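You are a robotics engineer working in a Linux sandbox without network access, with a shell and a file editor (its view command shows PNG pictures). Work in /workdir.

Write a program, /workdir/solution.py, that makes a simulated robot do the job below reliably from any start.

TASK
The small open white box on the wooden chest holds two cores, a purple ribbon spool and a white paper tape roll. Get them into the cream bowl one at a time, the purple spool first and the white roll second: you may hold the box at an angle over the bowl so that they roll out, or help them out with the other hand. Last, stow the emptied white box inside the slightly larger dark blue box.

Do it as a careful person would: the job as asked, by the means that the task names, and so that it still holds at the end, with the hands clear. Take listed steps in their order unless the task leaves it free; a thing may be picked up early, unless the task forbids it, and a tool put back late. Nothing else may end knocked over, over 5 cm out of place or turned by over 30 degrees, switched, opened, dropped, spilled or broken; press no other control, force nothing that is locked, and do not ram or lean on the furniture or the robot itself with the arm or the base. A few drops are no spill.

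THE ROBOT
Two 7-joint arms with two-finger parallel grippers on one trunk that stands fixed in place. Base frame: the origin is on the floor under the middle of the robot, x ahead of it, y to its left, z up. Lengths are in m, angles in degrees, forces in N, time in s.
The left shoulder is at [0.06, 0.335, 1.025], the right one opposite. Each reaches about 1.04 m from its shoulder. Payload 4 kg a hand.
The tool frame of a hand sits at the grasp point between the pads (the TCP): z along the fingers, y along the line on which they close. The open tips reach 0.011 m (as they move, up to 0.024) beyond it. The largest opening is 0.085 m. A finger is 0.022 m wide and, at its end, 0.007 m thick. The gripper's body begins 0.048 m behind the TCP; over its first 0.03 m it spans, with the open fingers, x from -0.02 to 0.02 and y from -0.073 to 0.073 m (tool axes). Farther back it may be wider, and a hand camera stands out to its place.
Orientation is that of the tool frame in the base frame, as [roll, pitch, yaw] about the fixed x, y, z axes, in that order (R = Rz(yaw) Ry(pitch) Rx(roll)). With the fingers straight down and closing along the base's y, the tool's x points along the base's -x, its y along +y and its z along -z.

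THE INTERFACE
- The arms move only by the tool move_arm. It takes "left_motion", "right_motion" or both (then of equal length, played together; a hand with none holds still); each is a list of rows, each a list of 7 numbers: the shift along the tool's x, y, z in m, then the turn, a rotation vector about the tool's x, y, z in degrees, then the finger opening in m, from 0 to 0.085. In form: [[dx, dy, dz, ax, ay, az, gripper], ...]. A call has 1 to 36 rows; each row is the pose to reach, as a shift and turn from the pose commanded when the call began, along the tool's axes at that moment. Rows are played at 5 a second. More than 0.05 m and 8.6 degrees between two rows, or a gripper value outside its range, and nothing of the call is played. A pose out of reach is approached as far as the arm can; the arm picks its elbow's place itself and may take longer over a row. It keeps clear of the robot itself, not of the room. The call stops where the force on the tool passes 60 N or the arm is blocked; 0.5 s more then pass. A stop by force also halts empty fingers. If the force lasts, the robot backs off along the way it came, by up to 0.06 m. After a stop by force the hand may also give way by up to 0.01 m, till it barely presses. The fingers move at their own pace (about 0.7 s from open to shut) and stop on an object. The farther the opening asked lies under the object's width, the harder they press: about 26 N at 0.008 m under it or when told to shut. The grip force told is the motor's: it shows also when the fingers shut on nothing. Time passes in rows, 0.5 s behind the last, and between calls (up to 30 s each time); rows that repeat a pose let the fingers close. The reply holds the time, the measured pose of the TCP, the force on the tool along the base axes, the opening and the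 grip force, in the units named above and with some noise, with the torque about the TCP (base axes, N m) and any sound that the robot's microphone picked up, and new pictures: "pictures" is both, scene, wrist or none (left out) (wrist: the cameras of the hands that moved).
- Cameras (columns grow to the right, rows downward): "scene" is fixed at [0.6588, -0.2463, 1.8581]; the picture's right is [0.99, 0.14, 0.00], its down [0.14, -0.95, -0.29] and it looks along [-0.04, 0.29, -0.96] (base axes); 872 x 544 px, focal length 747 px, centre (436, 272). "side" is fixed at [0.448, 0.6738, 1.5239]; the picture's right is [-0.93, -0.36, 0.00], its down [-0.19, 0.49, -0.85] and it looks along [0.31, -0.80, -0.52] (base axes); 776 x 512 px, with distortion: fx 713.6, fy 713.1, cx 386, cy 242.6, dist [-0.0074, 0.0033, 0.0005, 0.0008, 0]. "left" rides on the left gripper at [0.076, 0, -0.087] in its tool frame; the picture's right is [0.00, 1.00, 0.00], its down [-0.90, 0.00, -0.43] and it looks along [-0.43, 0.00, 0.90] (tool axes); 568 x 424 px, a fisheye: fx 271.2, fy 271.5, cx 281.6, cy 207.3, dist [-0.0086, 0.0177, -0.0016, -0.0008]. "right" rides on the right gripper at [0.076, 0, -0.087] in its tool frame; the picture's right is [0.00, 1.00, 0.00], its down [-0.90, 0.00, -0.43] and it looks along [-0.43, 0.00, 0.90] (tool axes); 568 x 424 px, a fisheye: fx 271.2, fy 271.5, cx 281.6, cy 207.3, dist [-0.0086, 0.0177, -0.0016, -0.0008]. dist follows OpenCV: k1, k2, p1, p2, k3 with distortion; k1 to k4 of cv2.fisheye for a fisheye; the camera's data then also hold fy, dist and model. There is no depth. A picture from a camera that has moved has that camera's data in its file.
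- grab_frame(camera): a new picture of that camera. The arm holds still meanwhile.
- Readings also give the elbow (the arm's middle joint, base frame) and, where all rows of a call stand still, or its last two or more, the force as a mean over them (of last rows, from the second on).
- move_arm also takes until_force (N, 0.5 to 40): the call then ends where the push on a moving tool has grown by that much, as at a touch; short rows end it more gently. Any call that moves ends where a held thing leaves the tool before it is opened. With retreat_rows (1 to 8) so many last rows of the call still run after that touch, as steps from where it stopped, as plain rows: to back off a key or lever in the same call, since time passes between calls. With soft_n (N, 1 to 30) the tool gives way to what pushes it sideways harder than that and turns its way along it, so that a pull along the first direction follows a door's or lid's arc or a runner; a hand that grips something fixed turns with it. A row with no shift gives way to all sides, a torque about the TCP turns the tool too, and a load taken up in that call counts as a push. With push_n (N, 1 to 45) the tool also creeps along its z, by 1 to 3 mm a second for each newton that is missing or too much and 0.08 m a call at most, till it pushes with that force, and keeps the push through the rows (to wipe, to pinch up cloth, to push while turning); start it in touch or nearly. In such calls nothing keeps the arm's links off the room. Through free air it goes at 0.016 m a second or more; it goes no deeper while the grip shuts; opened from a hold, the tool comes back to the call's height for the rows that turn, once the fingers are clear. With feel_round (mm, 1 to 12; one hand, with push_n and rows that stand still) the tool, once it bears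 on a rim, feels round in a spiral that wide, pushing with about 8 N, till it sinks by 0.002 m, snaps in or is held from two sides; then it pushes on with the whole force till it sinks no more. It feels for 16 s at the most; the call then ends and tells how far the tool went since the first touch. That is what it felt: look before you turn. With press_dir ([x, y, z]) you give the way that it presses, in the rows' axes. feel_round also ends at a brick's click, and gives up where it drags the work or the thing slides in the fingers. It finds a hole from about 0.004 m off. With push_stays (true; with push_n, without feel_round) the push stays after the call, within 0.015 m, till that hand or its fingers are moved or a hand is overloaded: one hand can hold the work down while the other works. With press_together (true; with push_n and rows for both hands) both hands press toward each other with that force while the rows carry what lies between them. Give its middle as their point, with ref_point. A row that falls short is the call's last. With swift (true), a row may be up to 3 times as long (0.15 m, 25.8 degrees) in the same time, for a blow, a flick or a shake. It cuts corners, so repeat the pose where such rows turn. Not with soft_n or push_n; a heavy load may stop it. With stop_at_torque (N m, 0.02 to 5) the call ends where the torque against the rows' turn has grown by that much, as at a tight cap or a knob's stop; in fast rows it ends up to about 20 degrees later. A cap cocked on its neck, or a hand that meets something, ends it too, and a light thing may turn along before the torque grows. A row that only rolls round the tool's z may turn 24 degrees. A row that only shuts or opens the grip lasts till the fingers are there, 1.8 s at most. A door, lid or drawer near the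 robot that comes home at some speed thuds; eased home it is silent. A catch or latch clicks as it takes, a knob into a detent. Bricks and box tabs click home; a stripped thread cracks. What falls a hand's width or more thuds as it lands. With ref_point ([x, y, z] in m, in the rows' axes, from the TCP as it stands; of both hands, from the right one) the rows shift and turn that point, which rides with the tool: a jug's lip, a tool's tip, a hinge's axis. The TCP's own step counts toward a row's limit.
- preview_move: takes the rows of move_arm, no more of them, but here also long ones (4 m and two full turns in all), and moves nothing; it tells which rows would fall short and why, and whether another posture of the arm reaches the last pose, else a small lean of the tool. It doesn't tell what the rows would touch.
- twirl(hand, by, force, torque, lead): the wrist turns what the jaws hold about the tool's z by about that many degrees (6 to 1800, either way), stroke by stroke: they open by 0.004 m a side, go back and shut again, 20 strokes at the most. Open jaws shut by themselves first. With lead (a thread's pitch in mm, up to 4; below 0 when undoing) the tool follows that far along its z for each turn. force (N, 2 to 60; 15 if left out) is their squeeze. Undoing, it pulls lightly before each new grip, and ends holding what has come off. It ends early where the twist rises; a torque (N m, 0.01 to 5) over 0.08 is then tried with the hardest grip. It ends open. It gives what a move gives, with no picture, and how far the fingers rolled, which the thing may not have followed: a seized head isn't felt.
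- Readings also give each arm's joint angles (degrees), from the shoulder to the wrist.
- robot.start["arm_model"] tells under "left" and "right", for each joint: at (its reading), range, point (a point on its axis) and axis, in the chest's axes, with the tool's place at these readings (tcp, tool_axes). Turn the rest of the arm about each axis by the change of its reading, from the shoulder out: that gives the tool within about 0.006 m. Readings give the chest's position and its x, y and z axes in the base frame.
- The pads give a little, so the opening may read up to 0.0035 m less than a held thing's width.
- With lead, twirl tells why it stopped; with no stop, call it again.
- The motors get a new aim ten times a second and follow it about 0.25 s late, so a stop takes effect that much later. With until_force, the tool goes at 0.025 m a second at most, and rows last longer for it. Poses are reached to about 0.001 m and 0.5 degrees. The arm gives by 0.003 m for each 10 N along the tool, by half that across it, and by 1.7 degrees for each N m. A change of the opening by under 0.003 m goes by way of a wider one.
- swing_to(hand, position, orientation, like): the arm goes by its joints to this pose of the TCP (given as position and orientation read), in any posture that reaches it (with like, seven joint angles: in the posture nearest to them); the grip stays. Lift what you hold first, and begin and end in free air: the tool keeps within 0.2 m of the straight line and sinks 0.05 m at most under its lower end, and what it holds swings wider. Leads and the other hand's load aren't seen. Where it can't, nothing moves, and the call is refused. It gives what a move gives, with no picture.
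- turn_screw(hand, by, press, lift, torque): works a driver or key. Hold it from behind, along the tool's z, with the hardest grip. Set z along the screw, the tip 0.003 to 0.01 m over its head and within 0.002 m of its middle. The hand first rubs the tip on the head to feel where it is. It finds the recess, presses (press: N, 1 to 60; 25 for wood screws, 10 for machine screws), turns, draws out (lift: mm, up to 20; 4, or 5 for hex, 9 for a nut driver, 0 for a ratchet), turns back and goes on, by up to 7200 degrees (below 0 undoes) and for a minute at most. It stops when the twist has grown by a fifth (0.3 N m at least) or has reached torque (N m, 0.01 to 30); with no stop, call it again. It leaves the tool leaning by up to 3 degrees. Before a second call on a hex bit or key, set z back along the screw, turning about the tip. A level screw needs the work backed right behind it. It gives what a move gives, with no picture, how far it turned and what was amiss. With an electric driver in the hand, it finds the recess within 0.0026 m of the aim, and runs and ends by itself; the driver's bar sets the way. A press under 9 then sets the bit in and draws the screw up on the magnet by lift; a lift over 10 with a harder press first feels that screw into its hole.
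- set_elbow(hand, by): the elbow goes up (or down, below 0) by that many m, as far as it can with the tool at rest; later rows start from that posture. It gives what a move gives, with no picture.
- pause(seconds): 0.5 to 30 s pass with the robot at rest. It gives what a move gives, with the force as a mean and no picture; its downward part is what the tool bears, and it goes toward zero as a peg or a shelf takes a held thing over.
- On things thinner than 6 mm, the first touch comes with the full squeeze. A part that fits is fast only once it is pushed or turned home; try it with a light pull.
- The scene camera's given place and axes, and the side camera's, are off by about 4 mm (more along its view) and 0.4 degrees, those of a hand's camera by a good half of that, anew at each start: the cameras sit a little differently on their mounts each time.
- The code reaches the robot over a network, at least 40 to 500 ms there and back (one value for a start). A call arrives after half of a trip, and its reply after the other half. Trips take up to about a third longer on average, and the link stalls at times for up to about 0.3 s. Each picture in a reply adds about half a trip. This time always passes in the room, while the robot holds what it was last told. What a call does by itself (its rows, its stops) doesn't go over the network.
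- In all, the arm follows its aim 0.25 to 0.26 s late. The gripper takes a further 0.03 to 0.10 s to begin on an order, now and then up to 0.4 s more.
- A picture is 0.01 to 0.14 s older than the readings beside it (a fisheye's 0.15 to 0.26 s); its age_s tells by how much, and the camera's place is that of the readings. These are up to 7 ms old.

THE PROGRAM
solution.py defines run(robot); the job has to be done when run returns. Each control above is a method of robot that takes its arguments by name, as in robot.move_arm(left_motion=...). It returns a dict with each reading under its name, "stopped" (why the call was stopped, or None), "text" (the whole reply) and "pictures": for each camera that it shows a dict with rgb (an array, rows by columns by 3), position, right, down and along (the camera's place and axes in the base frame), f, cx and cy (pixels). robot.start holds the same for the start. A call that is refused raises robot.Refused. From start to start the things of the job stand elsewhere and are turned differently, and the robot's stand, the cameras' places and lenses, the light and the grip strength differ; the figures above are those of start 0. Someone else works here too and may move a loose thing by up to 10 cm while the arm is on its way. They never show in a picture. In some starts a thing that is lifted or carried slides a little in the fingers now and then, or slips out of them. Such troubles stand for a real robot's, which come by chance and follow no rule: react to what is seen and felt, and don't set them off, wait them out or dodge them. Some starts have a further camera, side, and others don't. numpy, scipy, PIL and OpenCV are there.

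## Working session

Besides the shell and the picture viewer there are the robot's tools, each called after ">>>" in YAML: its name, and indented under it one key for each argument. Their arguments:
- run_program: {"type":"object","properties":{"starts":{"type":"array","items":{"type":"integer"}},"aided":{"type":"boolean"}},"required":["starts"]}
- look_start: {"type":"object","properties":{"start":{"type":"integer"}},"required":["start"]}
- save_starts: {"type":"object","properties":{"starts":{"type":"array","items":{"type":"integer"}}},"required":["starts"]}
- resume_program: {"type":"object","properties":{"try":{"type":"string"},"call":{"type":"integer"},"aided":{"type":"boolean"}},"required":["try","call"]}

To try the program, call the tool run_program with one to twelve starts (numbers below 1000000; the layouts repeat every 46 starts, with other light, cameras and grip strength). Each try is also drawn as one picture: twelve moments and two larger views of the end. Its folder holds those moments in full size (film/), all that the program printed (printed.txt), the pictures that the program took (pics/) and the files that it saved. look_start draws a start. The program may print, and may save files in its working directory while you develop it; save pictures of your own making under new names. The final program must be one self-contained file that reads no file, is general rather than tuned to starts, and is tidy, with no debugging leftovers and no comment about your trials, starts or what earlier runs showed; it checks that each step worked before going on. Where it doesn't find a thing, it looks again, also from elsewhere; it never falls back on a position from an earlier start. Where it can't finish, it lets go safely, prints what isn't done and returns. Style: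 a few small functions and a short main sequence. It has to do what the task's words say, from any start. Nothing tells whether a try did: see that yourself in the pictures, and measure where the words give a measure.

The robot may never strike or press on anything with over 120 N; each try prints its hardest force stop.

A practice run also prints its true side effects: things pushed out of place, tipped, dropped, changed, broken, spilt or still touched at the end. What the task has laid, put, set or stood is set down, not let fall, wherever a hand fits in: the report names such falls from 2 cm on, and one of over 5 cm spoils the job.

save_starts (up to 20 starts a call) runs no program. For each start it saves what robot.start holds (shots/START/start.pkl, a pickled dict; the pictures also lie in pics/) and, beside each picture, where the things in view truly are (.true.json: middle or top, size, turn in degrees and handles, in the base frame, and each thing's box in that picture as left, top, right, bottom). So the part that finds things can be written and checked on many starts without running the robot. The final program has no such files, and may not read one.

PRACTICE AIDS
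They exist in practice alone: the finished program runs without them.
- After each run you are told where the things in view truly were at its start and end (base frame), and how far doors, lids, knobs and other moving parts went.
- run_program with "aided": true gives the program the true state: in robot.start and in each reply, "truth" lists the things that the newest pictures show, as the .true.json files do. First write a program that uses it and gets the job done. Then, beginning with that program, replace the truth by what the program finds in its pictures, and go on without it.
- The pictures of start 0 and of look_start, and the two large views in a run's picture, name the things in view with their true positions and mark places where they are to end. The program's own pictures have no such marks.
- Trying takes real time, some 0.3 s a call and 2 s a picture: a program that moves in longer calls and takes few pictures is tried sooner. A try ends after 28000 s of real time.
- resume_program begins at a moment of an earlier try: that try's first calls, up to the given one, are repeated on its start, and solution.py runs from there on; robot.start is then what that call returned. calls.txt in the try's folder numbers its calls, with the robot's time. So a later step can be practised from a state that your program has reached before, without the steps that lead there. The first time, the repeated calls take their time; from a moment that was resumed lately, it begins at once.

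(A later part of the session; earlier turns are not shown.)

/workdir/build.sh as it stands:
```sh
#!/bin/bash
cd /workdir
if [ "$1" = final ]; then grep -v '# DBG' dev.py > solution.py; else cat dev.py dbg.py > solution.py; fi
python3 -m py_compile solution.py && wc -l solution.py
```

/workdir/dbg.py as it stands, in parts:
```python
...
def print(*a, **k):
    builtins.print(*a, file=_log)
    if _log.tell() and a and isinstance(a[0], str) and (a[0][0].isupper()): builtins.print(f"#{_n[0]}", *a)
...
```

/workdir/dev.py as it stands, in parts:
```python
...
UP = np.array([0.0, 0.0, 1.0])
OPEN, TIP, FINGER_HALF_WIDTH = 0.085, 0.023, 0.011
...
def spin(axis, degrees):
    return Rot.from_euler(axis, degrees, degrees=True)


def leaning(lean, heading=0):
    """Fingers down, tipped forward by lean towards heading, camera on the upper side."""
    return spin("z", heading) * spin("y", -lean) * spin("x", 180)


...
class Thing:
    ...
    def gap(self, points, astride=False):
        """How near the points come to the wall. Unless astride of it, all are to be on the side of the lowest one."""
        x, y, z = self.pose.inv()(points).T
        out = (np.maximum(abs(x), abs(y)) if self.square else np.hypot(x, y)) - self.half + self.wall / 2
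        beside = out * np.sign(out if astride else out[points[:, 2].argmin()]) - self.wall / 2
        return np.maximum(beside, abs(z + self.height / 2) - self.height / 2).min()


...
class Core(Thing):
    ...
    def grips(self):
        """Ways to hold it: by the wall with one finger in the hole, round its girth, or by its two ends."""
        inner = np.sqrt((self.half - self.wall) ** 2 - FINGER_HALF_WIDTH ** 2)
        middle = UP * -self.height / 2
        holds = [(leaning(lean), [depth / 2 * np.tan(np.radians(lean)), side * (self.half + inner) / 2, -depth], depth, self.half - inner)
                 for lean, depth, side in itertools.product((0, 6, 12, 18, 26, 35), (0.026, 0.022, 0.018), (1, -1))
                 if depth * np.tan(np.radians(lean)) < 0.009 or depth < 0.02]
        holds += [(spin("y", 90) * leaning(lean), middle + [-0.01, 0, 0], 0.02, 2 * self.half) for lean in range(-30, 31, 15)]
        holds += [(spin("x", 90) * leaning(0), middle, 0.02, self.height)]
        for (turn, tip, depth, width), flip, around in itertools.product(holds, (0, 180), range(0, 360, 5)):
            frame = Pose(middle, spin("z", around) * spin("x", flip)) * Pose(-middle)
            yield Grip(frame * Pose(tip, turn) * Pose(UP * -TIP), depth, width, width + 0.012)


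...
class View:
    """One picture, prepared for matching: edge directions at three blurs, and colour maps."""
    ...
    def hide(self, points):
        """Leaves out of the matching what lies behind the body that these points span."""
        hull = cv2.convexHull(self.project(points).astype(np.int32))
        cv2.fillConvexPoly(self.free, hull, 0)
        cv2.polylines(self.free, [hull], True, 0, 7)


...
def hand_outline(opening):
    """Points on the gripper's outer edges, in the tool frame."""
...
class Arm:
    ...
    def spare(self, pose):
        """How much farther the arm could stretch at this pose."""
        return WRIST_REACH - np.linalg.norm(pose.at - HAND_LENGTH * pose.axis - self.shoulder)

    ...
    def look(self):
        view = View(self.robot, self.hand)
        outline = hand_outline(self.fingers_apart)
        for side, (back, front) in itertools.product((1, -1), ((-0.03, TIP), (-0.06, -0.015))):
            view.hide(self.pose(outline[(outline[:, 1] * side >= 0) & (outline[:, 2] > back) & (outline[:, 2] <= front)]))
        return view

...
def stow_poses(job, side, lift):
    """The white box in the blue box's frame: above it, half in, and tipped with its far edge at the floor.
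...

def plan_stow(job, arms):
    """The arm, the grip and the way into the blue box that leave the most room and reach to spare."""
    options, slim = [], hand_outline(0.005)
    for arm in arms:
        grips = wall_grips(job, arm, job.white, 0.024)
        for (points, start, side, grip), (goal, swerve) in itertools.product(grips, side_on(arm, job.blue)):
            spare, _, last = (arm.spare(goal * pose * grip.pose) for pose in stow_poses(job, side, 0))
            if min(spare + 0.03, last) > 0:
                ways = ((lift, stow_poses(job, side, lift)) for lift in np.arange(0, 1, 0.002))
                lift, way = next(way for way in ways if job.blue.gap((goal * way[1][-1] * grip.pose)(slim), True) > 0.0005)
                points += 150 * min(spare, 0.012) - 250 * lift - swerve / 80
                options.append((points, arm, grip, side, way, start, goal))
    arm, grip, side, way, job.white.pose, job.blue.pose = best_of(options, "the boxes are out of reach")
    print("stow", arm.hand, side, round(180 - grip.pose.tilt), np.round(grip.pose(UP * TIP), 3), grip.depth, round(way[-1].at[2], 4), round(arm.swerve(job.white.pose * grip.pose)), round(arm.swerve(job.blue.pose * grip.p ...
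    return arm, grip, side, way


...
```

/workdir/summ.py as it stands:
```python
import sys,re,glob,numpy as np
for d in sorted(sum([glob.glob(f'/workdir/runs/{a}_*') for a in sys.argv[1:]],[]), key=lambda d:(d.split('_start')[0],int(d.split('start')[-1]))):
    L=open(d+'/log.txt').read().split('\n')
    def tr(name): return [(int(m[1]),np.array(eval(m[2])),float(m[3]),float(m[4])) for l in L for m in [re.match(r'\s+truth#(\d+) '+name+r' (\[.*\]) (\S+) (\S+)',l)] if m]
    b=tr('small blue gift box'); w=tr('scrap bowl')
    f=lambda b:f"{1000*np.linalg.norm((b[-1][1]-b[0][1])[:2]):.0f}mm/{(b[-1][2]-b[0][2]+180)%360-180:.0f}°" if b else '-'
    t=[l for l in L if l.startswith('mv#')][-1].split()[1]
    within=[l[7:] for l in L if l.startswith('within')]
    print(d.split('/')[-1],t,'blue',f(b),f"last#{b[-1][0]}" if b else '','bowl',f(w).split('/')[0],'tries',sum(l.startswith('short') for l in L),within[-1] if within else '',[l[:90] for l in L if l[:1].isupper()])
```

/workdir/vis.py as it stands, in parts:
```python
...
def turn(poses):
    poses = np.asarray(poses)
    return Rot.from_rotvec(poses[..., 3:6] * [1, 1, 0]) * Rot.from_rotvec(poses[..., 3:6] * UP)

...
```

>>> run_program:
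  starts: [115,116,117,118,120,121,122,123,124,125,126,127]
  aided: true

```text
start 115: the program ran to its end; ended at 199 s after 84 calls; force stops 0; side effects: none; picture: runs/027_start115/film.png
truly, at the start (base frame, m): purple ribbon spool middle [0.717, 0.127, 0.88], turned 180.0 degrees; scrap bowl middle [0.69, -0.09, 0.888], turned 180.0 degrees; white tape roll middle [0.668, 0.078, 0.872], turned 180.0 degrees; small white gift box middle [0.69, 0.1, 0.894], turned 180.0 degrees; small blue gift box middle [0.889, -0.05, 0.91], turned 2.0 degrees
truly, at the end (base frame, m): purple ribbon spool middle [0.705, -0.105, 0.88], turned -138.0 degrees; scrap bowl middle [0.687, -0.088, 0.888], turned 180.0 degrees; white tape roll middle [0.666, -0.074, 0.872], turned 164.0 degrees; small white gift box middle [0.882, -0.056, 0.905], turned -177.0 degrees; small blue gift box middle [0.889, -0.051, 0.907], turned 3.0 degrees; heat press power key middle [0.668, 0.3, 0.88], slid to -0.0 (shut 0.0, open 0.002)
truly, parts that move: heat press power key slides from 0 (shut) to 2 (open) mm: -0 at the start, -0 to -0 on the way, -0 at the end; top paper chest drawer slides from 0 (shut) to 453 (open) mm: 0 at the start, 0 to 0 on the way, 0 at the end; heat press lid turns from 0 (shut) to 55 (open) degrees: 54.9 at the start, 54.9 to 54.9 on the way, 54.9 at the end; second paper chest drawer slides from 0 (shut) to 453 (open) mm: 0 at the start, 0 to 0 on the way, 0 at the end
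#84 Done.

start 116: the program ran to its end; ended at 208 s after 85 calls; force stops 0; side effects: none; picture: runs/027_start116/film.png
truly, at the start (base frame, m): purple ribbon spool middle [0.667, 0.077, 0.88], turned 180.0 degrees; scrap bowl middle [0.64, -0.14, 0.888], turned 180.0 degrees; white tape roll middle [0.618, 0.028, 0.872], turned 180.0 degrees; small white gift box middle [0.64, 0.05, 0.894], turned 180.0 degrees; small blue gift box middle [0.832, -0.097, 0.908], turned -131.0 degrees; heat press power key middle [0.618, 0.25, 0.88], slid to -0.0 (shut 0.0, open 0.002)
truly, at the end (base frame, m): purple ribbon spool middle [0.655, -0.156, 0.88], turned -131.0 degrees; scrap bowl middle [0.637, -0.138, 0.888], turned -180.0 degrees; white tape roll middle [0.618, -0.121, 0.872], turned 118.0 degrees; small white gift box middle [0.827, -0.098, 0.902], turned -133.0 degrees; small blue gift box middle [0.83, -0.095, 0.904], turned -133.0 degrees; heat press power key middle [0.618, 0.25, 0.88], slid to -0.0 (shut 0.0, open 0.002); red wrapping cloth middle [0.705, -0.402, 0.863], its own corners [[0.544, -0.235, 0.862], [0.54, -0.54, 0.866], [0.846, -0.557, 0.864], [0.852, -0.252, 0.863]], 100% lying open; felted pressing board middle [0.703, -0.4, 0.856], turned -90.0 degrees
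truly, parts that move: heat press power key slides from 0 (shut) to 2 (open) mm: -0 at the start, -0 to -0 on the way, -0 at the end; top paper chest drawer slides from 0 (shut) to 453 (open) mm: 0 at the start, 0 to 0 on the way, 0 at the end; heat press lid turns from 0 (shut) to 55 (open) degrees: 54.9 at the start, 54.9 to 54.9 on the way, 54.9 at the end; second paper chest drawer slides from 0 (shut) to 453 (open) mm: 0 at the start, 0 to 0 on the way, 0 at the end; iron heat dial turns from 0 (shut) to 270 (open) degrees: 0 at the start, 0 to 0 on the way, 0 at the end
#85 Done.

start 117: the program ran to its end; ended at 230 s after 85 calls; force stops 0; side effects: none; picture: runs/027_start117/film.png
truly, at the start (base frame, m): purple ribbon spool middle [0.667, 0.077, 0.88], turned 180.0 degrees; scrap bowl middle [0.64, -0.14, 0.888], turned -180.0 degrees; white tape roll middle [0.618, 0.028, 0.872], turned 180.0 degrees; small white gift box middle [0.64, 0.05, 0.894], turned 180.0 degrees; small blue gift box middle [0.867, -0.09, 0.91], turned -135.0 degrees; heat press power key middle [0.617, 0.25, 0.88], slid to -0.0 (shut 0.0, open 0.002)
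truly, at the end (base frame, m): purple ribbon spool middle [0.653, -0.153, 0.88], turned -124.0 degrees; scrap bowl middle [0.635, -0.136, 0.888], turned -180.0 degrees; white tape roll middle [0.617, -0.117, 0.872], turned 105.0 degrees; small white gift box middle [0.857, -0.089, 0.907], turned -137.0 degrees; small blue gift box middle [0.865, -0.094, 0.907], turned -137.0 degrees; heat press power key middle [0.617, 0.25, 0.88], slid to -0.0 (shut 0.0, open 0.002); red wrapping cloth middle [0.705, -0.402, 0.863], its own corners [[0.544, -0.235, 0.862], [0.54, -0.539, 0.866], [0.847, -0.556, 0.864], [0.852, -0.252, 0.863]], 100% lying open; felted pressing board middle [0.703, -0.4, 0.856], turned -90.0 degrees
truly, parts that move: heat press power key slides from 0 (shut) to 2 (open) mm: -0 at the start, -0 to -0 on the way, -0 at the end; top paper chest drawer slides from 0 (shut) to 453 (open) mm: 0 at the start, 0 to 0 on the way, 0 at the end; heat press lid turns from 0 (shut) to 55 (open) degrees: 54.9 at the start, 54.9 to 54.9 on the way, 54.9 at the end; second paper chest drawer slides from 0 (shut) to 453 (open) mm: 0 at the start, 0 to 0 on the way, 0 at the end; iron heat dial turns from 0 (shut) to 270 (open) degrees: 0 at the start, 0 to 0 on the way, 0 at the end
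#85 Done.

start 118: the program ran to its end; ended at 235 s after 85 calls; force stops 0; side effects: none; picture: runs/027_start118/film.png
truly, at the start (base frame, m): purple ribbon spool middle [0.667, 0.077, 0.88], turned 180.0 degrees; scrap bowl middle [0.641, -0.128, 0.888], turned 0.0 degrees; white tape roll middle [0.618, 0.028, 0.872], turned 180.0 degrees; small white gift box middle [0.64, 0.05, 0.894], turned 180.0 degrees; small blue gift box middle [0.846, -0.095, 0.918], turned -67.0 degrees; heat press power key middle [0.618, 0.25, 0.88], slid to -0.0 (shut 0.0, open 0.002)
truly, at the end (base frame, m): purple ribbon spool middle [0.654, -0.143, 0.88], turned -126.0 degrees; scrap bowl middle [0.631, -0.127, 0.888], turned -2.0 degrees; white tape roll middle [0.608, -0.122, 0.872], turned -166.0 degrees; small white gift box middle [0.839, -0.093, 0.912], turned -159.0 degrees; small blue gift box middle [0.845, -0.093, 0.914], turned -70.0 degrees; heat press power key middle [0.618, 0.25, 0.88], slid to -0.0 (shut 0.0, open 0.002); red wrapping cloth middle [0.705, -0.402, 0.863], its own corners [[0.544, -0.235, 0.862], [0.54, -0.54, 0.866], [0.846, -0.557, 0.864], [0.852, -0.252, 0.863]], 100% lying open; felted pressing board middle [0.703, -0.4, 0.856], turned -90.0 degrees
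truly, parts that move: heat press power key slides from 0 (shut) to 2 (open) mm: -0 at the start, -0 to -0 on the way, -0 at the end; top paper chest drawer slides from 0 (shut) to 453 (open) mm: 0 at the start, 0 to 0 on the way, 0 at the end; heat press lid turns from 0 (shut) to 55 (open) degrees: 54.9 at the start, 54.9 to 54.9 on the way, 54.9 at the end; second paper chest drawer slides from 0 (shut) to 453 (open) mm: 0 at the start, 0 to 0 on the way, 0 at the end; iron heat dial turns from 0 (shut) to 270 (open) degrees: 0 at the start, 0 to 0 on the way, 0 at the end
#85 Done.

start 120: the program ran to its end; ended at 215 s after 85 calls; force stops 0; side effects: none; picture: runs/027_start120/film.png
truly, at the start (base frame, m): purple ribbon spool middle [0.667, 0.177, 0.88], turned 180.0 degrees; scrap bowl middle [0.652, -0.04, 0.888], turned 87.0 degrees; white tape roll middle [0.618, 0.128, 0.872], turned 180.0 degrees; small white gift box middle [0.64, 0.15, 0.894], turned 180.0 degrees; small blue gift box middle [0.854, -0.012, 0.907], turned -170.0 degrees; heat press power key middle [0.618, 0.35, 0.88], slid to -0.0 (shut 0.0, open 0.002)
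truly, at the end (base frame, m): purple ribbon spool middle [0.674, -0.056, 0.88], turned 119.0 degrees; scrap bowl middle [0.65, -0.039, 0.888], turned 87.0 degrees; white tape roll middle [0.63, -0.026, 0.872], turned 163.0 degrees; small white gift box middle [0.85, -0.013, 0.91], turned -167.0 degrees; small blue gift box middle [0.855, -0.017, 0.912], turned -165.0 degrees; heat press power key middle [0.618, 0.35, 0.88], slid to -0.0 (shut 0.0, open 0.002); red wrapping cloth middle [0.705, -0.302, 0.863], its own corners [[0.544, -0.135, 0.862], [0.54, -0.44, 0.866], [0.846, -0.457, 0.864], [0.852, -0.152, 0.863]], 100% lying open; felted pressing board middle [0.703, -0.3, 0.856], turned -90.0 degrees
truly, parts that move: heat press power key slides from 0 (shut) to 2 (open) mm: -0 at the start, -0 to -0 on the way, -0 at the end; top paper chest drawer slides from 0 (shut) to 453 (open) mm: 0 at the start, 0 to 0 on the way, 0 at the end; heat press lid turns from 0 (shut) to 55 (open) degrees: 54.9 at the start, 54.9 to 54.9 on the way, 54.9 at the end; second paper chest drawer slides from 0 (shut) to 453 (open) mm: 0 at the start, 0 to 0 on the way, 0 at the end; iron heat dial turns from 0 (shut) to 270 (open) degrees: 0 at the start, 0 to 0 on the way, 0 at the end
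#85 Done.

start 121: the program ran to its end; ended at 216 s after 85 calls; force stops 0; side effects: none; picture: runs/027_start121/film.png
truly, at the start (base frame, m): purple ribbon spool middle [0.667, 0.077, 0.88], turned 180.0 degrees; scrap bowl middle [0.64, -0.14, 0.888], turned 180.0 degrees; white tape roll middle [0.618, 0.028, 0.872], turned 180.0 degrees; small white gift box middle [0.64, 0.05, 0.894], turned 180.0 degrees; small blue gift box middle [0.91, -0.061, 0.908], turned -62.0 degrees; heat press power key middle [0.618, 0.25, 0.88], slid to -0.0 (shut 0.0, open 0.002)
truly, at the end (base frame, m): purple ribbon spool middle [0.657, -0.16, 0.88], turned 113.0 degrees; scrap bowl middle [0.638, -0.138, 0.888], turned 180.0 degrees; white tape roll middle [0.618, -0.123, 0.872], turned 151.0 degrees; small white gift box middle [0.883, -0.074, 0.914], turned -149.0 degrees; small blue gift box middle [0.89, -0.069, 0.914], turned -61.0 degrees; heat press power key middle [0.618, 0.25, 0.88], slid to -0.0 (shut 0.0, open 0.002); red wrapping cloth middle [0.705, -0.402, 0.863], its own corners [[0.544, -0.235, 0.862], [0.54, -0.54, 0.866], [0.846, -0.557, 0.864], [0.852, -0.252, 0.863]], 100% lying open; felted pressing board middle [0.703, -0.4, 0.856], turned -90.0 degrees
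truly, parts that move: heat press power key slides from 0 (shut) to 2 (open) mm: -0 at the start, -0 to -0 on the way, -0 at the end; top paper chest drawer slides from 0 (shut) to 453 (open) mm: 0 at the start, 0 to 0 on the way, 0 at the end; heat press lid turns from 0 (shut) to 55 (open) degrees: 54.9 at the start, 54.9 to 54.9 on the way, 54.9 at the end; second paper chest drawer slides from 0 (shut) to 453 (open) mm: 0 at the start, 0 to 0 on the way, 0 at the end; iron heat dial turns from 0 (shut) to 270 (open) degrees: 0 at the start, 0 to 0 on the way, 0 at the end
#85 Done.

start 122: the program ran to its end; ended at 199 s after 84 calls; force stops 0; side effects: none; picture: runs/027_start122/film.png
truly, at the start (base frame, m): purple ribbon spool middle [0.667, 0.127, 0.88], turned 180.0 degrees; scrap bowl middle [0.64, -0.09, 0.888], turned 180.0 degrees; white tape roll middle [0.618, 0.078, 0.872], turned 180.0 degrees; small white gift box middle [0.64, 0.1, 0.894], turned 180.0 degrees; small blue gift box middle [0.911, -0.012, 0.908], turned 150.0 degrees; heat press power key middle [0.618, 0.3, 0.88], slid to -0.0 (shut 0.0, open 0.002)
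truly, at the end (base frame, m): purple ribbon spool middle [0.656, -0.11, 0.88], turned 116.0 degrees; scrap bowl middle [0.639, -0.089, 0.888], turned 180.0 degrees; white tape roll middle [0.616, -0.077, 0.872], turned 124.0 degrees; small white gift box middle [0.92, -0.012, 0.905], turned 149.0 degrees; small blue gift box middle [0.915, -0.015, 0.904], turned 147.0 degrees; heat press power key middle [0.618, 0.3, 0.88], slid to -0.0 (shut 0.0, open 0.002); red wrapping cloth middle [0.705, -0.352, 0.863], its own corners [[0.544, -0.185, 0.862], [0.54, -0.49, 0.866], [0.846, -0.507, 0.864], [0.852, -0.202, 0.863]], 100% lying open; felted pressing board middle [0.703, -0.35, 0.856], turned -90.0 degrees
truly, parts that move: heat press power key slides from 0 (shut) to 2 (open) mm: -0 at the start, -0 to -0 on the way, -0 at the end; top paper chest drawer slides from 0 (shut) to 453 (open) mm: 0 at the start, 0 to 0 on the way, 0 at the end; heat press lid turns from 0 (shut) to 55 (open) degrees: 54.9 at the start, 54.9 to 54.9 on the way, 54.9 at the end; second paper chest drawer slides from 0 (shut) to 453 (open) mm: 0 at the start, 0 to 0 on the way, 0 at the end; iron heat dial turns from 0 (shut) to 270 (open) degrees: 0 at the start, 0 to 0 on the way, 0 at the end
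#84 Done.

start 123: the program ran to its end; ended at 211 s after 85 calls; force stops 0; side effects: none; picture: runs/027_start123/film.png
truly, at the start (base frame, m): purple ribbon spool middle [0.667, 0.127, 0.88], turned 180.0 degrees; scrap bowl middle [0.64, -0.09, 0.888], turned 180.0 degrees; white tape roll middle [0.618, 0.078, 0.872], turned 180.0 degrees; small white gift box middle [0.64, 0.1, 0.894], turned 180.0 degrees; small blue gift box middle [0.852, -0.03, 0.921], turned -63.0 degrees; heat press power key middle [0.618, 0.3, 0.88], slid to -0.0 (shut 0.0, open 0.002)
truly, at the end (base frame, m): purple ribbon spool middle [0.658, -0.101, 0.88], turned -130.0 degrees; scrap bowl middle [0.635, -0.089, 0.888], turned 180.0 degrees; white tape roll middle [0.611, -0.082, 0.872], turned 149.0 degrees; small white gift box middle [0.847, -0.034, 0.914], turned -153.0 degrees; small blue gift box middle [0.851, -0.028, 0.916], turned -63.0 degrees; heat press power key middle [0.618, 0.3, 0.88], slid to -0.0 (shut 0.0, open 0.002); red wrapping cloth middle [0.705, -0.352, 0.863], its own corners [[0.544, -0.185, 0.862], [0.54, -0.49, 0.866], [0.846, -0.507, 0.864], [0.852, -0.202, 0.863]], 100% lying open; felted pressing board middle [0.703, -0.35, 0.856], turned -90.0 degrees
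truly, parts that move: heat press power key slides from 0 (shut) to 2 (open) mm: -0 at the start, -0 to -0 on the way, -0 at the end; top paper chest drawer slides from 0 (shut) to 453 (open) mm: 0 at the start, 0 to 0 on the way, 0 at the end; heat press lid turns from 0 (shut) to 55 (open) degrees: 54.9 at the start, 54.9 to 54.9 on the way, 54.9 at the end; second paper chest drawer slides from 0 (shut) to 453 (open) mm: 0 at the start, 0 to 0 on the way, 0 at the end; iron heat dial turns from 0 (shut) to 270 (open) degrees: 0 at the start, 0 to 0 on the way, 0 at the end
#85 Done.

start 124: the program ran to its end; ended at 198 s after 85 calls; force stops 0; side effects: none; picture: runs/027_start124/film.png
truly, at the start (base frame, m): purple ribbon spool middle [0.717, 0.127, 0.88], turned 180.0 degrees; scrap bowl middle [0.69, -0.09, 0.888], turned 180.0 degrees; white tape roll middle [0.668, 0.078, 0.872], turned 180.0 degrees; small white gift box middle [0.69, 0.1, 0.894], turned 180.0 degrees; small blue gift box middle [0.903, 0.044, 0.907], turned 111.0 degrees
truly, at the end (base frame, m): purple ribbon spool middle [0.705, -0.104, 0.88], turned -135.0 degrees; scrap bowl middle [0.686, -0.087, 0.888], turned 180.0 degrees; white tape roll middle [0.667, -0.071, 0.872], turned 124.0 degrees; small white gift box middle [0.898, 0.045, 0.905], turned -161.0 degrees; small blue gift box middle [0.905, 0.043, 0.904], turned 110.0 degrees; heat press power key middle [0.668, 0.3, 0.88], slid to -0.0 (shut 0.0, open 0.002)
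truly, parts that move: heat press power key slides from 0 (shut) to 2 (open) mm: -0 at the start, -0 to -0 on the way, -0 at the end; top paper chest drawer slides from 0 (shut) to 453 (open) mm: 0 at the start, 0 to 0 on the way, 0 at the end; heat press lid turns from 0 (shut) to 55 (open) degrees: 54.9 at the start, 54.9 to 54.9 on the way, 54.9 at the end; second paper chest drawer slides from 0 (shut) to 453 (open) mm: 0 at the start, 0 to 0 on the way, 0 at the end
#85 Done.

start 125: the program ran to its end; ended at 207 s after 85 calls; force stops 0; side effects: none; picture: runs/027_start125/film.png
truly, at the start (base frame, m): purple ribbon spool middle [0.667, 0.077, 0.88], turned 180.0 degrees; scrap bowl middle [0.64, -0.14, 0.888], turned -180.0 degrees; white tape roll middle [0.618, 0.028, 0.872], turned 180.0 degrees; small white gift box middle [0.64, 0.05, 0.894], turned 180.0 degrees; small blue gift box middle [0.856, -0.121, 0.909], turned 68.0 degrees; heat press power key middle [0.617, 0.25, 0.88], slid to -0.0 (shut 0.0, open 0.002)
truly, at the end (base frame, m): purple ribbon spool middle [0.655, -0.158, 0.88], turned 111.0 degrees; scrap bowl middle [0.635, -0.139, 0.888], turned 180.0 degrees; white tape roll middle [0.61, -0.135, 0.872], turned 150.0 degrees; small white gift box middle [0.844, -0.123, 0.904], turned 159.0 degrees; small blue gift box middle [0.846, -0.125, 0.905], turned 72.0 degrees; heat press power key middle [0.617, 0.25, 0.88], slid to -0.0 (shut 0.0, open 0.002); red wrapping cloth middle [0.705, -0.402, 0.863], its own corners [[0.544, -0.235, 0.862], [0.54, -0.539, 0.866], [0.847, -0.556, 0.864], [0.852, -0.252, 0.863]], 100% lying open; felted pressing board middle [0.703, -0.4, 0.856], turned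 -90.0 degrees
truly, parts that move: heat press power key slides from 0 (shut) to 2 (open) mm: -0 at the start, -0 to -0 on the way, -0 at the end; top paper chest drawer slides from 0 (shut) to 453 (open) mm: 0 at the start, 0 to 0 on the way, 0 at the end; heat press lid turns from 0 (shut) to 55 (open) degrees: 54.9 at the start, 54.9 to 54.9 on the way, 54.9 at the end; second paper chest drawer slides from 0 (shut) to 453 (open) mm: 0 at the start, 0 to 0 on the way, 0 at the end; iron heat dial turns from 0 (shut) to 270 (open) degrees: 0 at the start, 0 to 0 on the way, 0 at the end
#85 Done.

start 126: the program ran to its end; ended at 196 s after 84 calls; force stops 0; side effects: none; picture: runs/027_start126/film.png
truly, at the start (base frame, m): purple ribbon spool middle [0.667, 0.127, 0.88], turned 180.0 degrees; scrap bowl middle [0.663, -0.067, 0.888], turned 87.0 degrees; white tape roll middle [0.618, 0.078, 0.872], turned 180.0 degrees; small white gift box middle [0.64, 0.1, 0.894], turned 180.0 degrees; small blue gift box middle [0.899, 0.033, 0.905], turned 12.0 degrees; heat press power key middle [0.618, 0.3, 0.88], slid to -0.0 (shut 0.0, open 0.002)
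truly, at the end (base frame, m): purple ribbon spool middle [0.679, -0.08, 0.88], turned 115.0 degrees; scrap bowl middle [0.656, -0.063, 0.888], turned 88.0 degrees; white tape roll middle [0.636, -0.049, 0.872], turned 113.0 degrees; small white gift box middle [0.888, 0.036, 0.913], turned -169.0 degrees; small blue gift box middle [0.893, 0.032, 0.906], turned 12.0 degrees; heat press power key middle [0.618, 0.3, 0.88], slid to -0.0 (shut 0.0, open 0.002); red wrapping cloth middle [0.705, -0.352, 0.863], its own corners [[0.544, -0.185, 0.862], [0.54, -0.49, 0.866], [0.846, -0.507, 0.864], [0.852, -0.202, 0.863]], 100% lying open; felted pressing board middle [0.703, -0.35, 0.856], turned -90.0 degrees
truly, parts that move: heat press power key slides from 0 (shut) to 2 (open) mm: -0 at the start, -0 to -0 on the way, -0 at the end; top paper chest drawer slides from 0 (shut) to 453 (open) mm: 0 at the start, 0 to 0 on the way, 0 at the end; heat press lid turns from 0 (shut) to 55 (open) degrees: 54.9 at the start, 54.9 to 54.9 on the way, 54.9 at the end; second paper chest drawer slides from 0 (shut) to 453 (open) mm: 0 at the start, 0 to 0 on the way, 0 at the end
#84 Done.

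start 127: the program ran to its end; ended at 198 s after 84 calls; force stops 0; side effects: none; picture: runs/027_start127/film.png
truly, at the start (base frame, m): purple ribbon spool middle [0.667, 0.177, 0.88], turned 180.0 degrees; scrap bowl middle [0.64, -0.04, 0.888], turned -180.0 degrees; white tape roll middle [0.618, 0.128, 0.872], turned 180.0 degrees; small white gift box middle [0.64, 0.15, 0.894], turned 180.0 degrees; small blue gift box middle [0.943, 0.08, 0.912], turned 52.0 degrees
truly, at the end (base frame, m): purple ribbon spool middle [0.66, -0.054, 0.88], turned -121.0 degrees; scrap bowl middle [0.637, -0.037, 0.888], turned 180.0 degrees; white tape roll middle [0.616, -0.023, 0.872], turned 151.0 degrees; small white gift box middle [0.935, 0.082, 0.915], turned 146.0 degrees; small blue gift box middle [0.94, 0.078, 0.911], turned 55.0 degrees; heat press power key middle [0.617, 0.35, 0.88], slid to -0.0 (shut 0.0, open 0.002); red wrapping cloth middle [0.705, -0.302, 0.863], its own corners [[0.544, -0.135, 0.862], [0.54, -0.439, 0.866], [0.847, -0.456, 0.864], [0.852, -0.152, 0.863]], 100% lying open; felted pressing board middle [0.703, -0.3, 0.856], turned -90.0 degrees
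truly, parts that move: heat press power key slides from 0 (shut) to 2 (open) mm: -0 at the start, -0 to -0 on the way, -0 at the end; top paper chest drawer slides from 0 (shut) to 453 (open) mm: 0 at the start, 0 to 0 on the way, 0 at the end; heat press lid turns from 0 (shut) to 55 (open) degrees: 54.9 at the start, 54.9 to 54.9 on the way, 54.9 at the end; second paper chest drawer slides from 0 (shut) to 453 (open) mm: 0 at the start, 0 to 0 on the way, 0 at the end
#84 Done.
```

```bash
cd /workdir && python3 summ.py 027 && awk 'length>120 && !/DBG/{print FNR": "length": "$0}' dev.py
```

```text
027_start115 t189.2 blue 4mm/0° last#68 bowl 0mm tries 1 [-0.009 -0.004 -0.007] 2.3 ['Done.']
027_start116 t198.3 blue 4mm/-2° last#71 bowl 0mm tries 1 [ 0.002 -0.004  0.001] 4.0 ['Done.']
027_start117 t218.8 blue 4mm/-2° last#71 bowl 6mm tries 1 [-0.005  0.01  -0.006] 4.0 ['Done.']
027_start118 t224.1 blue 2mm/-3° last#71 bowl 9mm tries 1 [-0.006  0.004  0.001] 7.5 ['Done.']
027_start120 t204.1 blue 3mm/4° last#71 bowl 0mm tries 1 [-0.007  0.005 -0.006] 4.5 ['Done.']
027_start121 t205.8 blue 22mm/1° last#75 bowl 0mm tries 1 [-0.005  0.     0.005] 12.9 ['Done.']
027_start122 t189.3 blue 5mm/-3° last#70 bowl 0mm tries 1 [ 0.003  0.006 -0.005] 1.8 ['Done.']
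027_start123 t201.3 blue 2mm/0° last#71 bowl 5mm tries 1 [-0.009 -0.003 -0.009] 7.8 ['Done.']
027_start124 t188.7 blue 0mm/0° last#1 bowl 5mm tries 1 [-0.007  0.009 -0.005] 6.2 ['Done.']
027_start125 t197.8 blue 9mm/4° last#71 bowl 5mm tries 1 [-0.002  0.    -0.006] 7.3 ['Done.']
027_start126 t186.5 blue 4mm/-1° last#70 bowl 8mm tries 1 [-0.009  0.004  0.004] 5.6 ['Done.']
027_start127 t188.4 blue 3mm/3° last#70 bowl 0mm tries 1 [-0.008  0.003 -0.009] 6.6 ['Done.']
163: 138:         holds = [(leaning(lean), [depth / 2 * np.tan(np.radians(lean)), side * (self.half + inner) / 2, -depth], depth, self.half - inner)
166: 126:         holds += [(spin("y", 90) * leaning(lean), middle + [-0.01, 0, 0], 0.02, 2 * self.half) for lean in range(-30, 31, 15)]
299: 121:     """Corrects the thing's pose within the near bounds. It is trouble if it is not there, or more likely farther off."""
312: 127:     finger = np.array([(wide, half, TIP), (wide, half + 0.007, TIP), (wide, half + 0.014, 0.015), (wide, half + 0.014, -0.006),
420: 122:             view.hide(self.pose(outline[(outline[:, 1] * side >= 0) & (outline[:, 2] > back) & (outline[:, 2] <= front)]))
658: 122:     """The box's poses, a quarter turn apart, at which two walls run about in the arm's line; and how far off they are."""
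688: 123:                 lift, way = next(way for way in ways if job.blue.gap((goal * way[1][-1] * grip.pose)(slim), True) > 0.0005)
```

View /workdir/runs/027_start126/film.png

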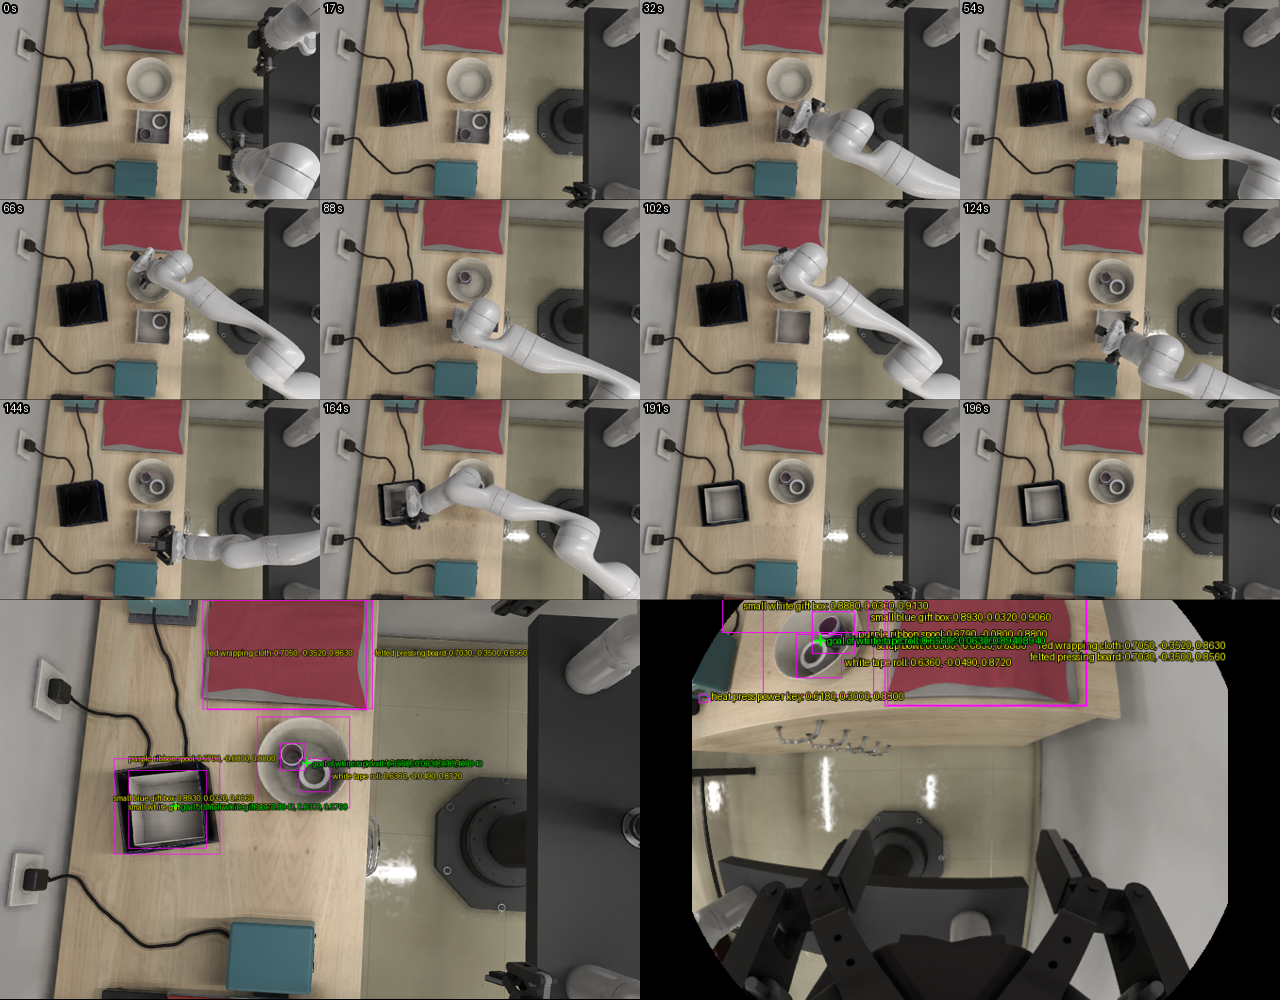

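```bash
cd /workdir && python3 - <<'E'
s=open('dev.py').read()
def rep(a,b):
    global s
    assert s.count(a)==1,a
    s=s.replace(a,b)
rep("""        middle = UP * -self.height / 2
        holds = [(leaning(lean), [depth / 2 * np.tan(np.radians(lean)), side * (self.half + inner) / 2, -depth], depth, self.half - inner)
                 for lean, depth, side in itertools.product((0, 6, 12, 18, 26, 35), (0.026, 0.022, 0.018), (1, -1))
                 if depth * np.tan(np.radians(lean)) < 0.009 or depth < 0.02]
        holds += [(spin("y", 90) * leaning(lean), middle + [-0.01, 0, 0], 0.02, 2 * self.half) for lean in range(-30, 31, 15)]
        holds += [(spin("x", 90) * leaning(0), middle, 0.02, self.height)]
""","""        middle, holds = UP * -self.height / 2, []
        for lean, depth, side in itertools.product((0, 6, 12, 18, 26, 35), (0.026, 0.022, 0.018), (1, -1)):
            slant = depth * np.tan(np.radians(lean))
            if slant < 0.009 or depth < 0.02:
                tip = [slant / 2, side * (self.half + inner) / 2, -depth]
                holds.append((leaning(lean), tip, depth, self.half - inner))
        for lean in range(-30, 31, 15):
            holds.append((spin("y", 90) * leaning(lean), middle + [-0.01, 0, 0], 0.02, 2 * self.half))
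        holds.append((spin("x", 90) * leaning(0), middle, 0.02, self.height))
""")
rep('"""Corrects the thing\'s pose within the near bounds. It is trouble if it is not there, or more likely farther off."""',
    '"""Corrects the thing\'s pose within the near bounds. It is trouble if it is not there, or likelier farther off."""')
rep("""    finger = np.array([(wide, half, TIP), (wide, half + 0.007, TIP), (wide, half + 0.014, 0.015), (wide, half + 0.014, -0.006),
                       (wide, half + 0.018, -0.016), (0.014, half + 0.033, -0.025), (0.014, 0.062 + half / 4, -0.067)])
""","""    finger = np.array([(wide, half, TIP), (wide, half + 0.007, TIP), (wide, half + 0.014, 0.015),
                       (wide, half + 0.014, -0.006), (wide, half + 0.018, -0.016), (0.014, half + 0.033, -0.025),
                       (0.014, 0.062 + half / 4, -0.067)])
""")
rep("""        view = View(self.robot, self.hand)
        outline = hand_outline(self.fingers_apart)
        for side, (back, front) in itertools.product((1, -1), ((-0.03, TIP), (-0.06, -0.015))):
            view.hide(self.pose(outline[(outline[:, 1] * side >= 0) & (outline[:, 2] > back) & (outline[:, 2] <= front)]))
""","""        \"\"\"The hand camera's view, with the fingers left out.\"\"\"
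        view, outline = View(self.robot, self.hand), hand_outline(self.fingers_apart)
        _, y, z = outline.T
        for side, (back, front) in itertools.product((1, -1), ((-0.03, TIP), (-0.06, -0.015))):
            view.hide(self.pose(outline[(y * side >= 0) & (z > back) & (z <= front)]))
""")
rep('"""The box\'s poses, a quarter turn apart, at which two walls run about in the arm\'s line; and how far off they are."""',
    '"""The box\'s poses, a quarter turn apart, with two walls about in the arm\'s line; and how far off these are."""')
rep("""def plan_stow(job, arms):
    \"\"\"The arm, the grip and the way into the blue box that leave the most room and reach to spare.\"\"\"
    options, slim = [], hand_outline(0.005)
""","""def least_lift(job, goal, side, grip):
    \"\"\"How far above the floor the white box has to stay, for the shut hand to keep off the blue box's walls.\"\"\"
    for lift in np.arange(0, 1, 0.002):
        hand = goal * stow_poses(job, side, lift)[-1] * grip.pose
        if job.blue.gap(hand(hand_outline(0.005)), astride=True) > 0.0005:
            return lift


def plan_stow(job, arms):
    \"\"\"The arm, the grip and the way into the blue box that leave the most room and reach to spare.\"\"\"
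    options = []
""")
rep("""                ways = ((lift, stow_poses(job, side, lift)) for lift in np.arange(0, 1, 0.002))
                lift, way = next(way for way in ways if job.blue.gap((goal * way[1][-1] * grip.pose)(slim), True) > 0.0005)
                points += 150 * min(spare, 0.012) - 250 * lift - swerve / 80
                options.append((points, arm, grip, side, way, start, goal))
""","""                lift = least_lift(job, goal, side, grip)
                points += 150 * min(spare, 0.012) - 250 * lift - swerve / 80
                options.append((points, arm, grip, side, stow_poses(job, side, lift), start, goal))
""")
open('dev.py','w').write(s)
E
awk 'length>120 && !/DBG/{print FNR": "length": "$0}' dev.py
cat > t20.py <<'E'
import numpy as np
def load(f):
    g={}
    exec(open(f).read(),g); g['dbg_fit']=lambda *a:None
    class R0:
        start = {h + k: v for h in ("left", "right") for k, v in (("_position", [0.4, 0, 1.1]), ("_orientation", [180, 0, 0]), ("_opening", 0.08))}
    return g,g['Job'](R0)
out=[]
for f in ('dev_old4.py','dev.py'):
    g,job=load(f); P=g['Pose']; spin=g['spin']
    G=np.array([np.r_[x.pose.at,x.pose.turn.as_matrix().ravel(),x.depth,x.width,x.opening] for c in (job.spool,job.roll) for x in c.grips()])
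    job.white.pose=P([0.64,0.1,0.937]); job.bowl.pose=P([0.64,-0.09,0.926])
    for b,y in (([0.9,0.03,0.96],12),([0.85,-0.03,0.97],-63),([0.99,0.05,0.96],40)):
        job.blue.pose=P(b,spin('z',y)); g['plan_stow'](job,job.arms)
    out.append((G,g['hand_outline'](0.03)))
print([np.allclose(a,b) for a,b in zip(*out)])
E
python3 t20.py
```

```text
stow left 1 46 [ 0.005  0.057 -0.024] 0.032 -0.0051 17 29
stow right 1 37 [ 0.     0.057 -0.025] 0.032 -0.0051 -41 2
stow left -1 64 [-0.01  -0.057 -0.022] 0.032 0.0089 28 -31
stow left 1 46 [ 0.005  0.057 -0.024] 0.032 -0.0051 17 29
stow right 1 37 [ 0.     0.057 -0.025] 0.032 -0.0051 -41 2
stow left -1 64 [-0.01  -0.057 -0.022] 0.032 0.0089 28 -31
[True, True]
```

```bash
cd /workdir && ./build.sh final && grep -n -i "dbg\|truth\|open(\|#" solution.py; python3 -m pyflakes solution.py 2>&1 | head; python3 - <<'E'
import ast,re
s=open('/workdir/solution.py').read()
t=ast.parse(s)
names=[n.name for n in ast.walk(t) if isinstance(n,(ast.FunctionDef,ast.ClassDef))]+re.findall(r'\b[A-Z_]{3,}\b',s)
print('unused:',{n for n in names if len(re.findall(r'\b'+n+r'\b',s))<2})
print(sorted([(n.end_lineno-n.lineno+1,n.name) for n in ast.walk(t) if isinstance(n,ast.FunctionDef)])[-6:])
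E
sed -n '/^def is_stowed/,$p' solution.py
```

```text
799 solution.py
28:# ---------------------------------------------------------------- geometry
77:# ---------------------------------------------------------------- the things
176:# ---------------------------------------------------------------- seeing
308:# ---------------------------------------------------------------- moving
476:# ---------------------------------------------------------------- finding
559:# ---------------------------------------------------------------- the cores
628:# ---------------------------------------------------------------- the box
755:# ---------------------------------------------------------------- the job
python3.13: No module named pyflakes
unused: {'__call__', '__mul__', 'TCP', 'run', '__add__'}
[(15, 'grips'), (17, 'match'), (19, 'go'), (19, 'move_core'), (25, 'stow'), (27, 'fit')]
def is_stowed(job):
    views = find(job, job.white)
    if apart(job.white.middle, job.blue.middle) > 0.1:
        return False
    for view in views:
        view.hide(job.white.pose(job.white.points[job.white.points[:, 2] == 0]))
    blue = recognise(job.blue, views, job.white.middle, 0.05)
    if blue is None:
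        return False
    job.blue.pose, within = blue, blue.inv() * job.white.pose
    return abs(within.at[:2]).max() < 0.025 and within.at[2] < 0.02 and within.tilt < 22


def stow_poses(job, side, lift):
    """The white box in the blue box's frame: above it, half in, and tipped with its far edge at the floor.

    It keeps to the far wall, and the held wall, on this side, stays high, so that the finger fits between the boxes.
    """
    white, blue = job.white, job.blue
    tipped = spin("x", 10 * side)
    far_rim, far_foot = tipped.apply([[0, -side * white.half, 0], [0, -side * white.half, -white.height]])
    rest = Pose([0, -side * (blue.half - 0.004) - far_rim[1], 0.006 + lift - blue.height - far_foot[2]], tipped)
    return Pose([0, side * 0.003, white.height + 0.02]), Pose([0, -side * 0.008, white.height - 0.045]), rest


def side_on(arm, box):
    """The box's poses, a quarter turn apart, with two walls about in the arm's line; and how far off these are."""
    for pose in (box.pose * Pose(turn=spin("z", 90 * quarter)) for quarter in range(4)):
        swerve = abs(arm.swerve(pose * Pose(turn=leaning(0))))
        if swerve < 65:
            yield pose, swerve


def wall_grips(job, arm, box, opening):
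    """The grips on the box's side walls that the arm reaches: points, the box's pose, the side and the grip."""
    ways = (1, -1), range(10, 66, 3), np.arange(-0.015, 0.021, 0.005), (0.032, 0.028, 0.024, 0.02)
    for (pose, swerve), side, lean, along, depth in itertools.product(side_on(arm, box), *ways):
        tip = [along, side * (box.half - box.wall / 2), FINGER_HALF_WIDTH * np.sin(np.radians(lean)) - depth]
        grip = Grip(Pose(tip, leaning(lean)) * Pose(UP * -TIP), depth, box.wall, opening)
        pinch = pose * grip.pose
        if arm.spare(pinch + UP * 0.05) > 0:
            room = min(thing.gap(pinch(hand_outline(opening)), True) for thing in (job.white, job.blue, job.bowl))
            snags = sum(apart(pinch.at, snag) < 0.045 for snag in job.white.snags)
            awkward = lean / 12 + swerve / 80 + 40 * abs(along) + 12 * snags
            yield roominess(room) + 450 * depth - awkward, pose, side, grip


def least_lift(job, goal, side, grip):
    """How far above the floor the white box has to stay, for the shut hand to keep off the blue box's walls."""
    for lift in np.arange(0, 1, 0.002):
        hand = goal * stow_poses(job, side, lift)[-1] * grip.pose
        if job.blue.gap(hand(hand_outline(0.005)), astride=True) > 0.0005:
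            return lift


def plan_stow(job, arms):
    """The arm, the grip and the way into the blue box that leave the most room and reach to spare."""
    options = []
    for arm in arms:
        grips = wall_grips(job, arm, job.white, 0.024)
        for (points, start, side, grip), (goal, swerve) in itertools.product(grips, side_on(arm, job.blue)):
            spare, _, last = (arm.spare(goal * pose * grip.pose) for pose in stow_poses(job, side, 0))
            if min(spare + 0.03, last) > 0:
                lift = least_lift(job, goal, side, grip)
                points += 150 * min(spare, 0.012) - 250 * lift - swerve / 80
                options.append((points, arm, grip, side, stow_poses(job, side, lift), start, goal))
    arm, grip, side, way, job.white.pose, job.blue.pose = best_of(options, "the boxes are out of reach")
    return arm, grip, side, way


def stow(job):
    arm = job.use(plan_stow(job, job.arms)[0])
    if apart(job.white.middle, job.blue.middle) > 0.1:
        find(job, job.blue)
    _, grip, side, (above, half_in, rest) = plan_stow(job, [arm])

    def hand_at(pose):
        box = job.blue.pose * pose
        return arm.within_reach(box * arm.grip, box(UP * -job.white.height))

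    arm.pick(job.white, grip)
    height = hand_at(above).at[2] + 0.02
    for _ in range(3):
        beside = job.blue.pose * Pose([-0.05, -side * 0.07, 0]) * above * arm.grip
        arm.must_go(arm.at_height(arm.aim, height))
        arm.must_go(arm.at_height(beside, height))
        confirm(job.blue, arm.measure_load())
        job.blue_place = job.blue_place or job.blue.pose
        arm.must_go(hand_at(above))
        arm.measure_load()
        arm.must_go(hand_at(above))
        arm.go(hand_at(half_in), hand_at(rest), hand_at(rest + UP * -0.012), until_force=3)
        if job.white.pose.at[2] < (job.blue.pose * rest).at[2] + 0.02:
            return arm.let_go(job.blue.pose.axis)
    raise Trouble("the white box does not go into the blue one")


def way_back(job):
    """The shift and turn on the chest that take the blue box back to where it stood before the stowing."""
    now, then = job.blue.pose, job.blue_place or job.blue.pose
    twist = ((then.turn * now.turn.inv()).as_rotvec(degrees=True)[2] + 45) % 90 - 45
    start, goal = (pose(UP * -job.blue.height / 2) * (1 - UP) for pose in (now, then))
    return Pose(goal, spin("z", twist)) * Pose(-start)


def is_in_place(job):
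    """Whether the blue box, which can shift as the white one settles in it, is about where it stood."""
    if not is_stowed(job):
        raise Trouble("the white box is not seen in the blue one")
    back = way_back(job)
    return apart(back(job.blue.middle), job.blue.middle) < 0.028 and back.turn.magnitude() < np.radians(17)


def slide_back(job):
    """Takes a wall of each box between the fingers and slides both back."""
    back = way_back(job)
    options = [(points - (arm is not job.arm), arm, pose * grip.pose, grip)
               for arm in job.arms for points, pose, _, grip in wall_grips(job, arm, job.blue, 0.06)
               if arm.spare(back * pose * grip.pose + UP * 0.02) > 0]
    arm, pinch, grip = best_of(options, "the blue box is out of reach")
    job.use(arm).pick(job.white, grip._replace(pose=job.white.pose.inv() * pinch, width=2 * grip.width))
    arm.go(back * arm.aim, until_force=10)
    arm.let_go(UP)


# ---------------------------------------------------------------- the job

def achieve(job, is_done, act, *things):
    """Looks, and acts till the look shows that it is done. After trouble the hand backs out and starts anew."""
    for tries_left in reversed(range(TRIES)):
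        try:
            job.arm.retreat()
            if is_done(job, *things):
                return True
            if tries_left:
                act(job, *things)
        except (Trouble, job.robot.Refused) as trouble:
            print("Trouble:", trouble)
    return False


def is_surveyed(job):
    return job.roll.pose is not None


def are_arms_home(job):
    return all(np.linalg.norm(arm.pose.at - arm.home.at) < 0.01 for arm in job.arms)


def unfold_arms(job):
    for arm in job.arms:
        arm.unfold()


def park(job):
    job.arm.travel(job.arm.home, OPEN)


def run(robot):
    job = Job(robot)
    steps = [("unfold the arms", are_arms_home, unfold_arms),
             ("find the boxes and the bowl", is_surveyed, survey),
             ("get the purple spool into the bowl", is_in_bowl, move_core, job.spool),
             ("get the white roll into the bowl", is_in_bowl, move_core, job.roll),
             ("stow the white box in the blue one", is_stowed, stow),
             ("leave the blue box in its place", is_in_place, slide_back)]
    while steps and achieve(job, *steps[0][1:]):
        steps.pop(0)
    achieve(job, are_arms_home, park)
    print("Not done: " + "; ".join(step[0] for step in steps) if steps else "Done.")
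```

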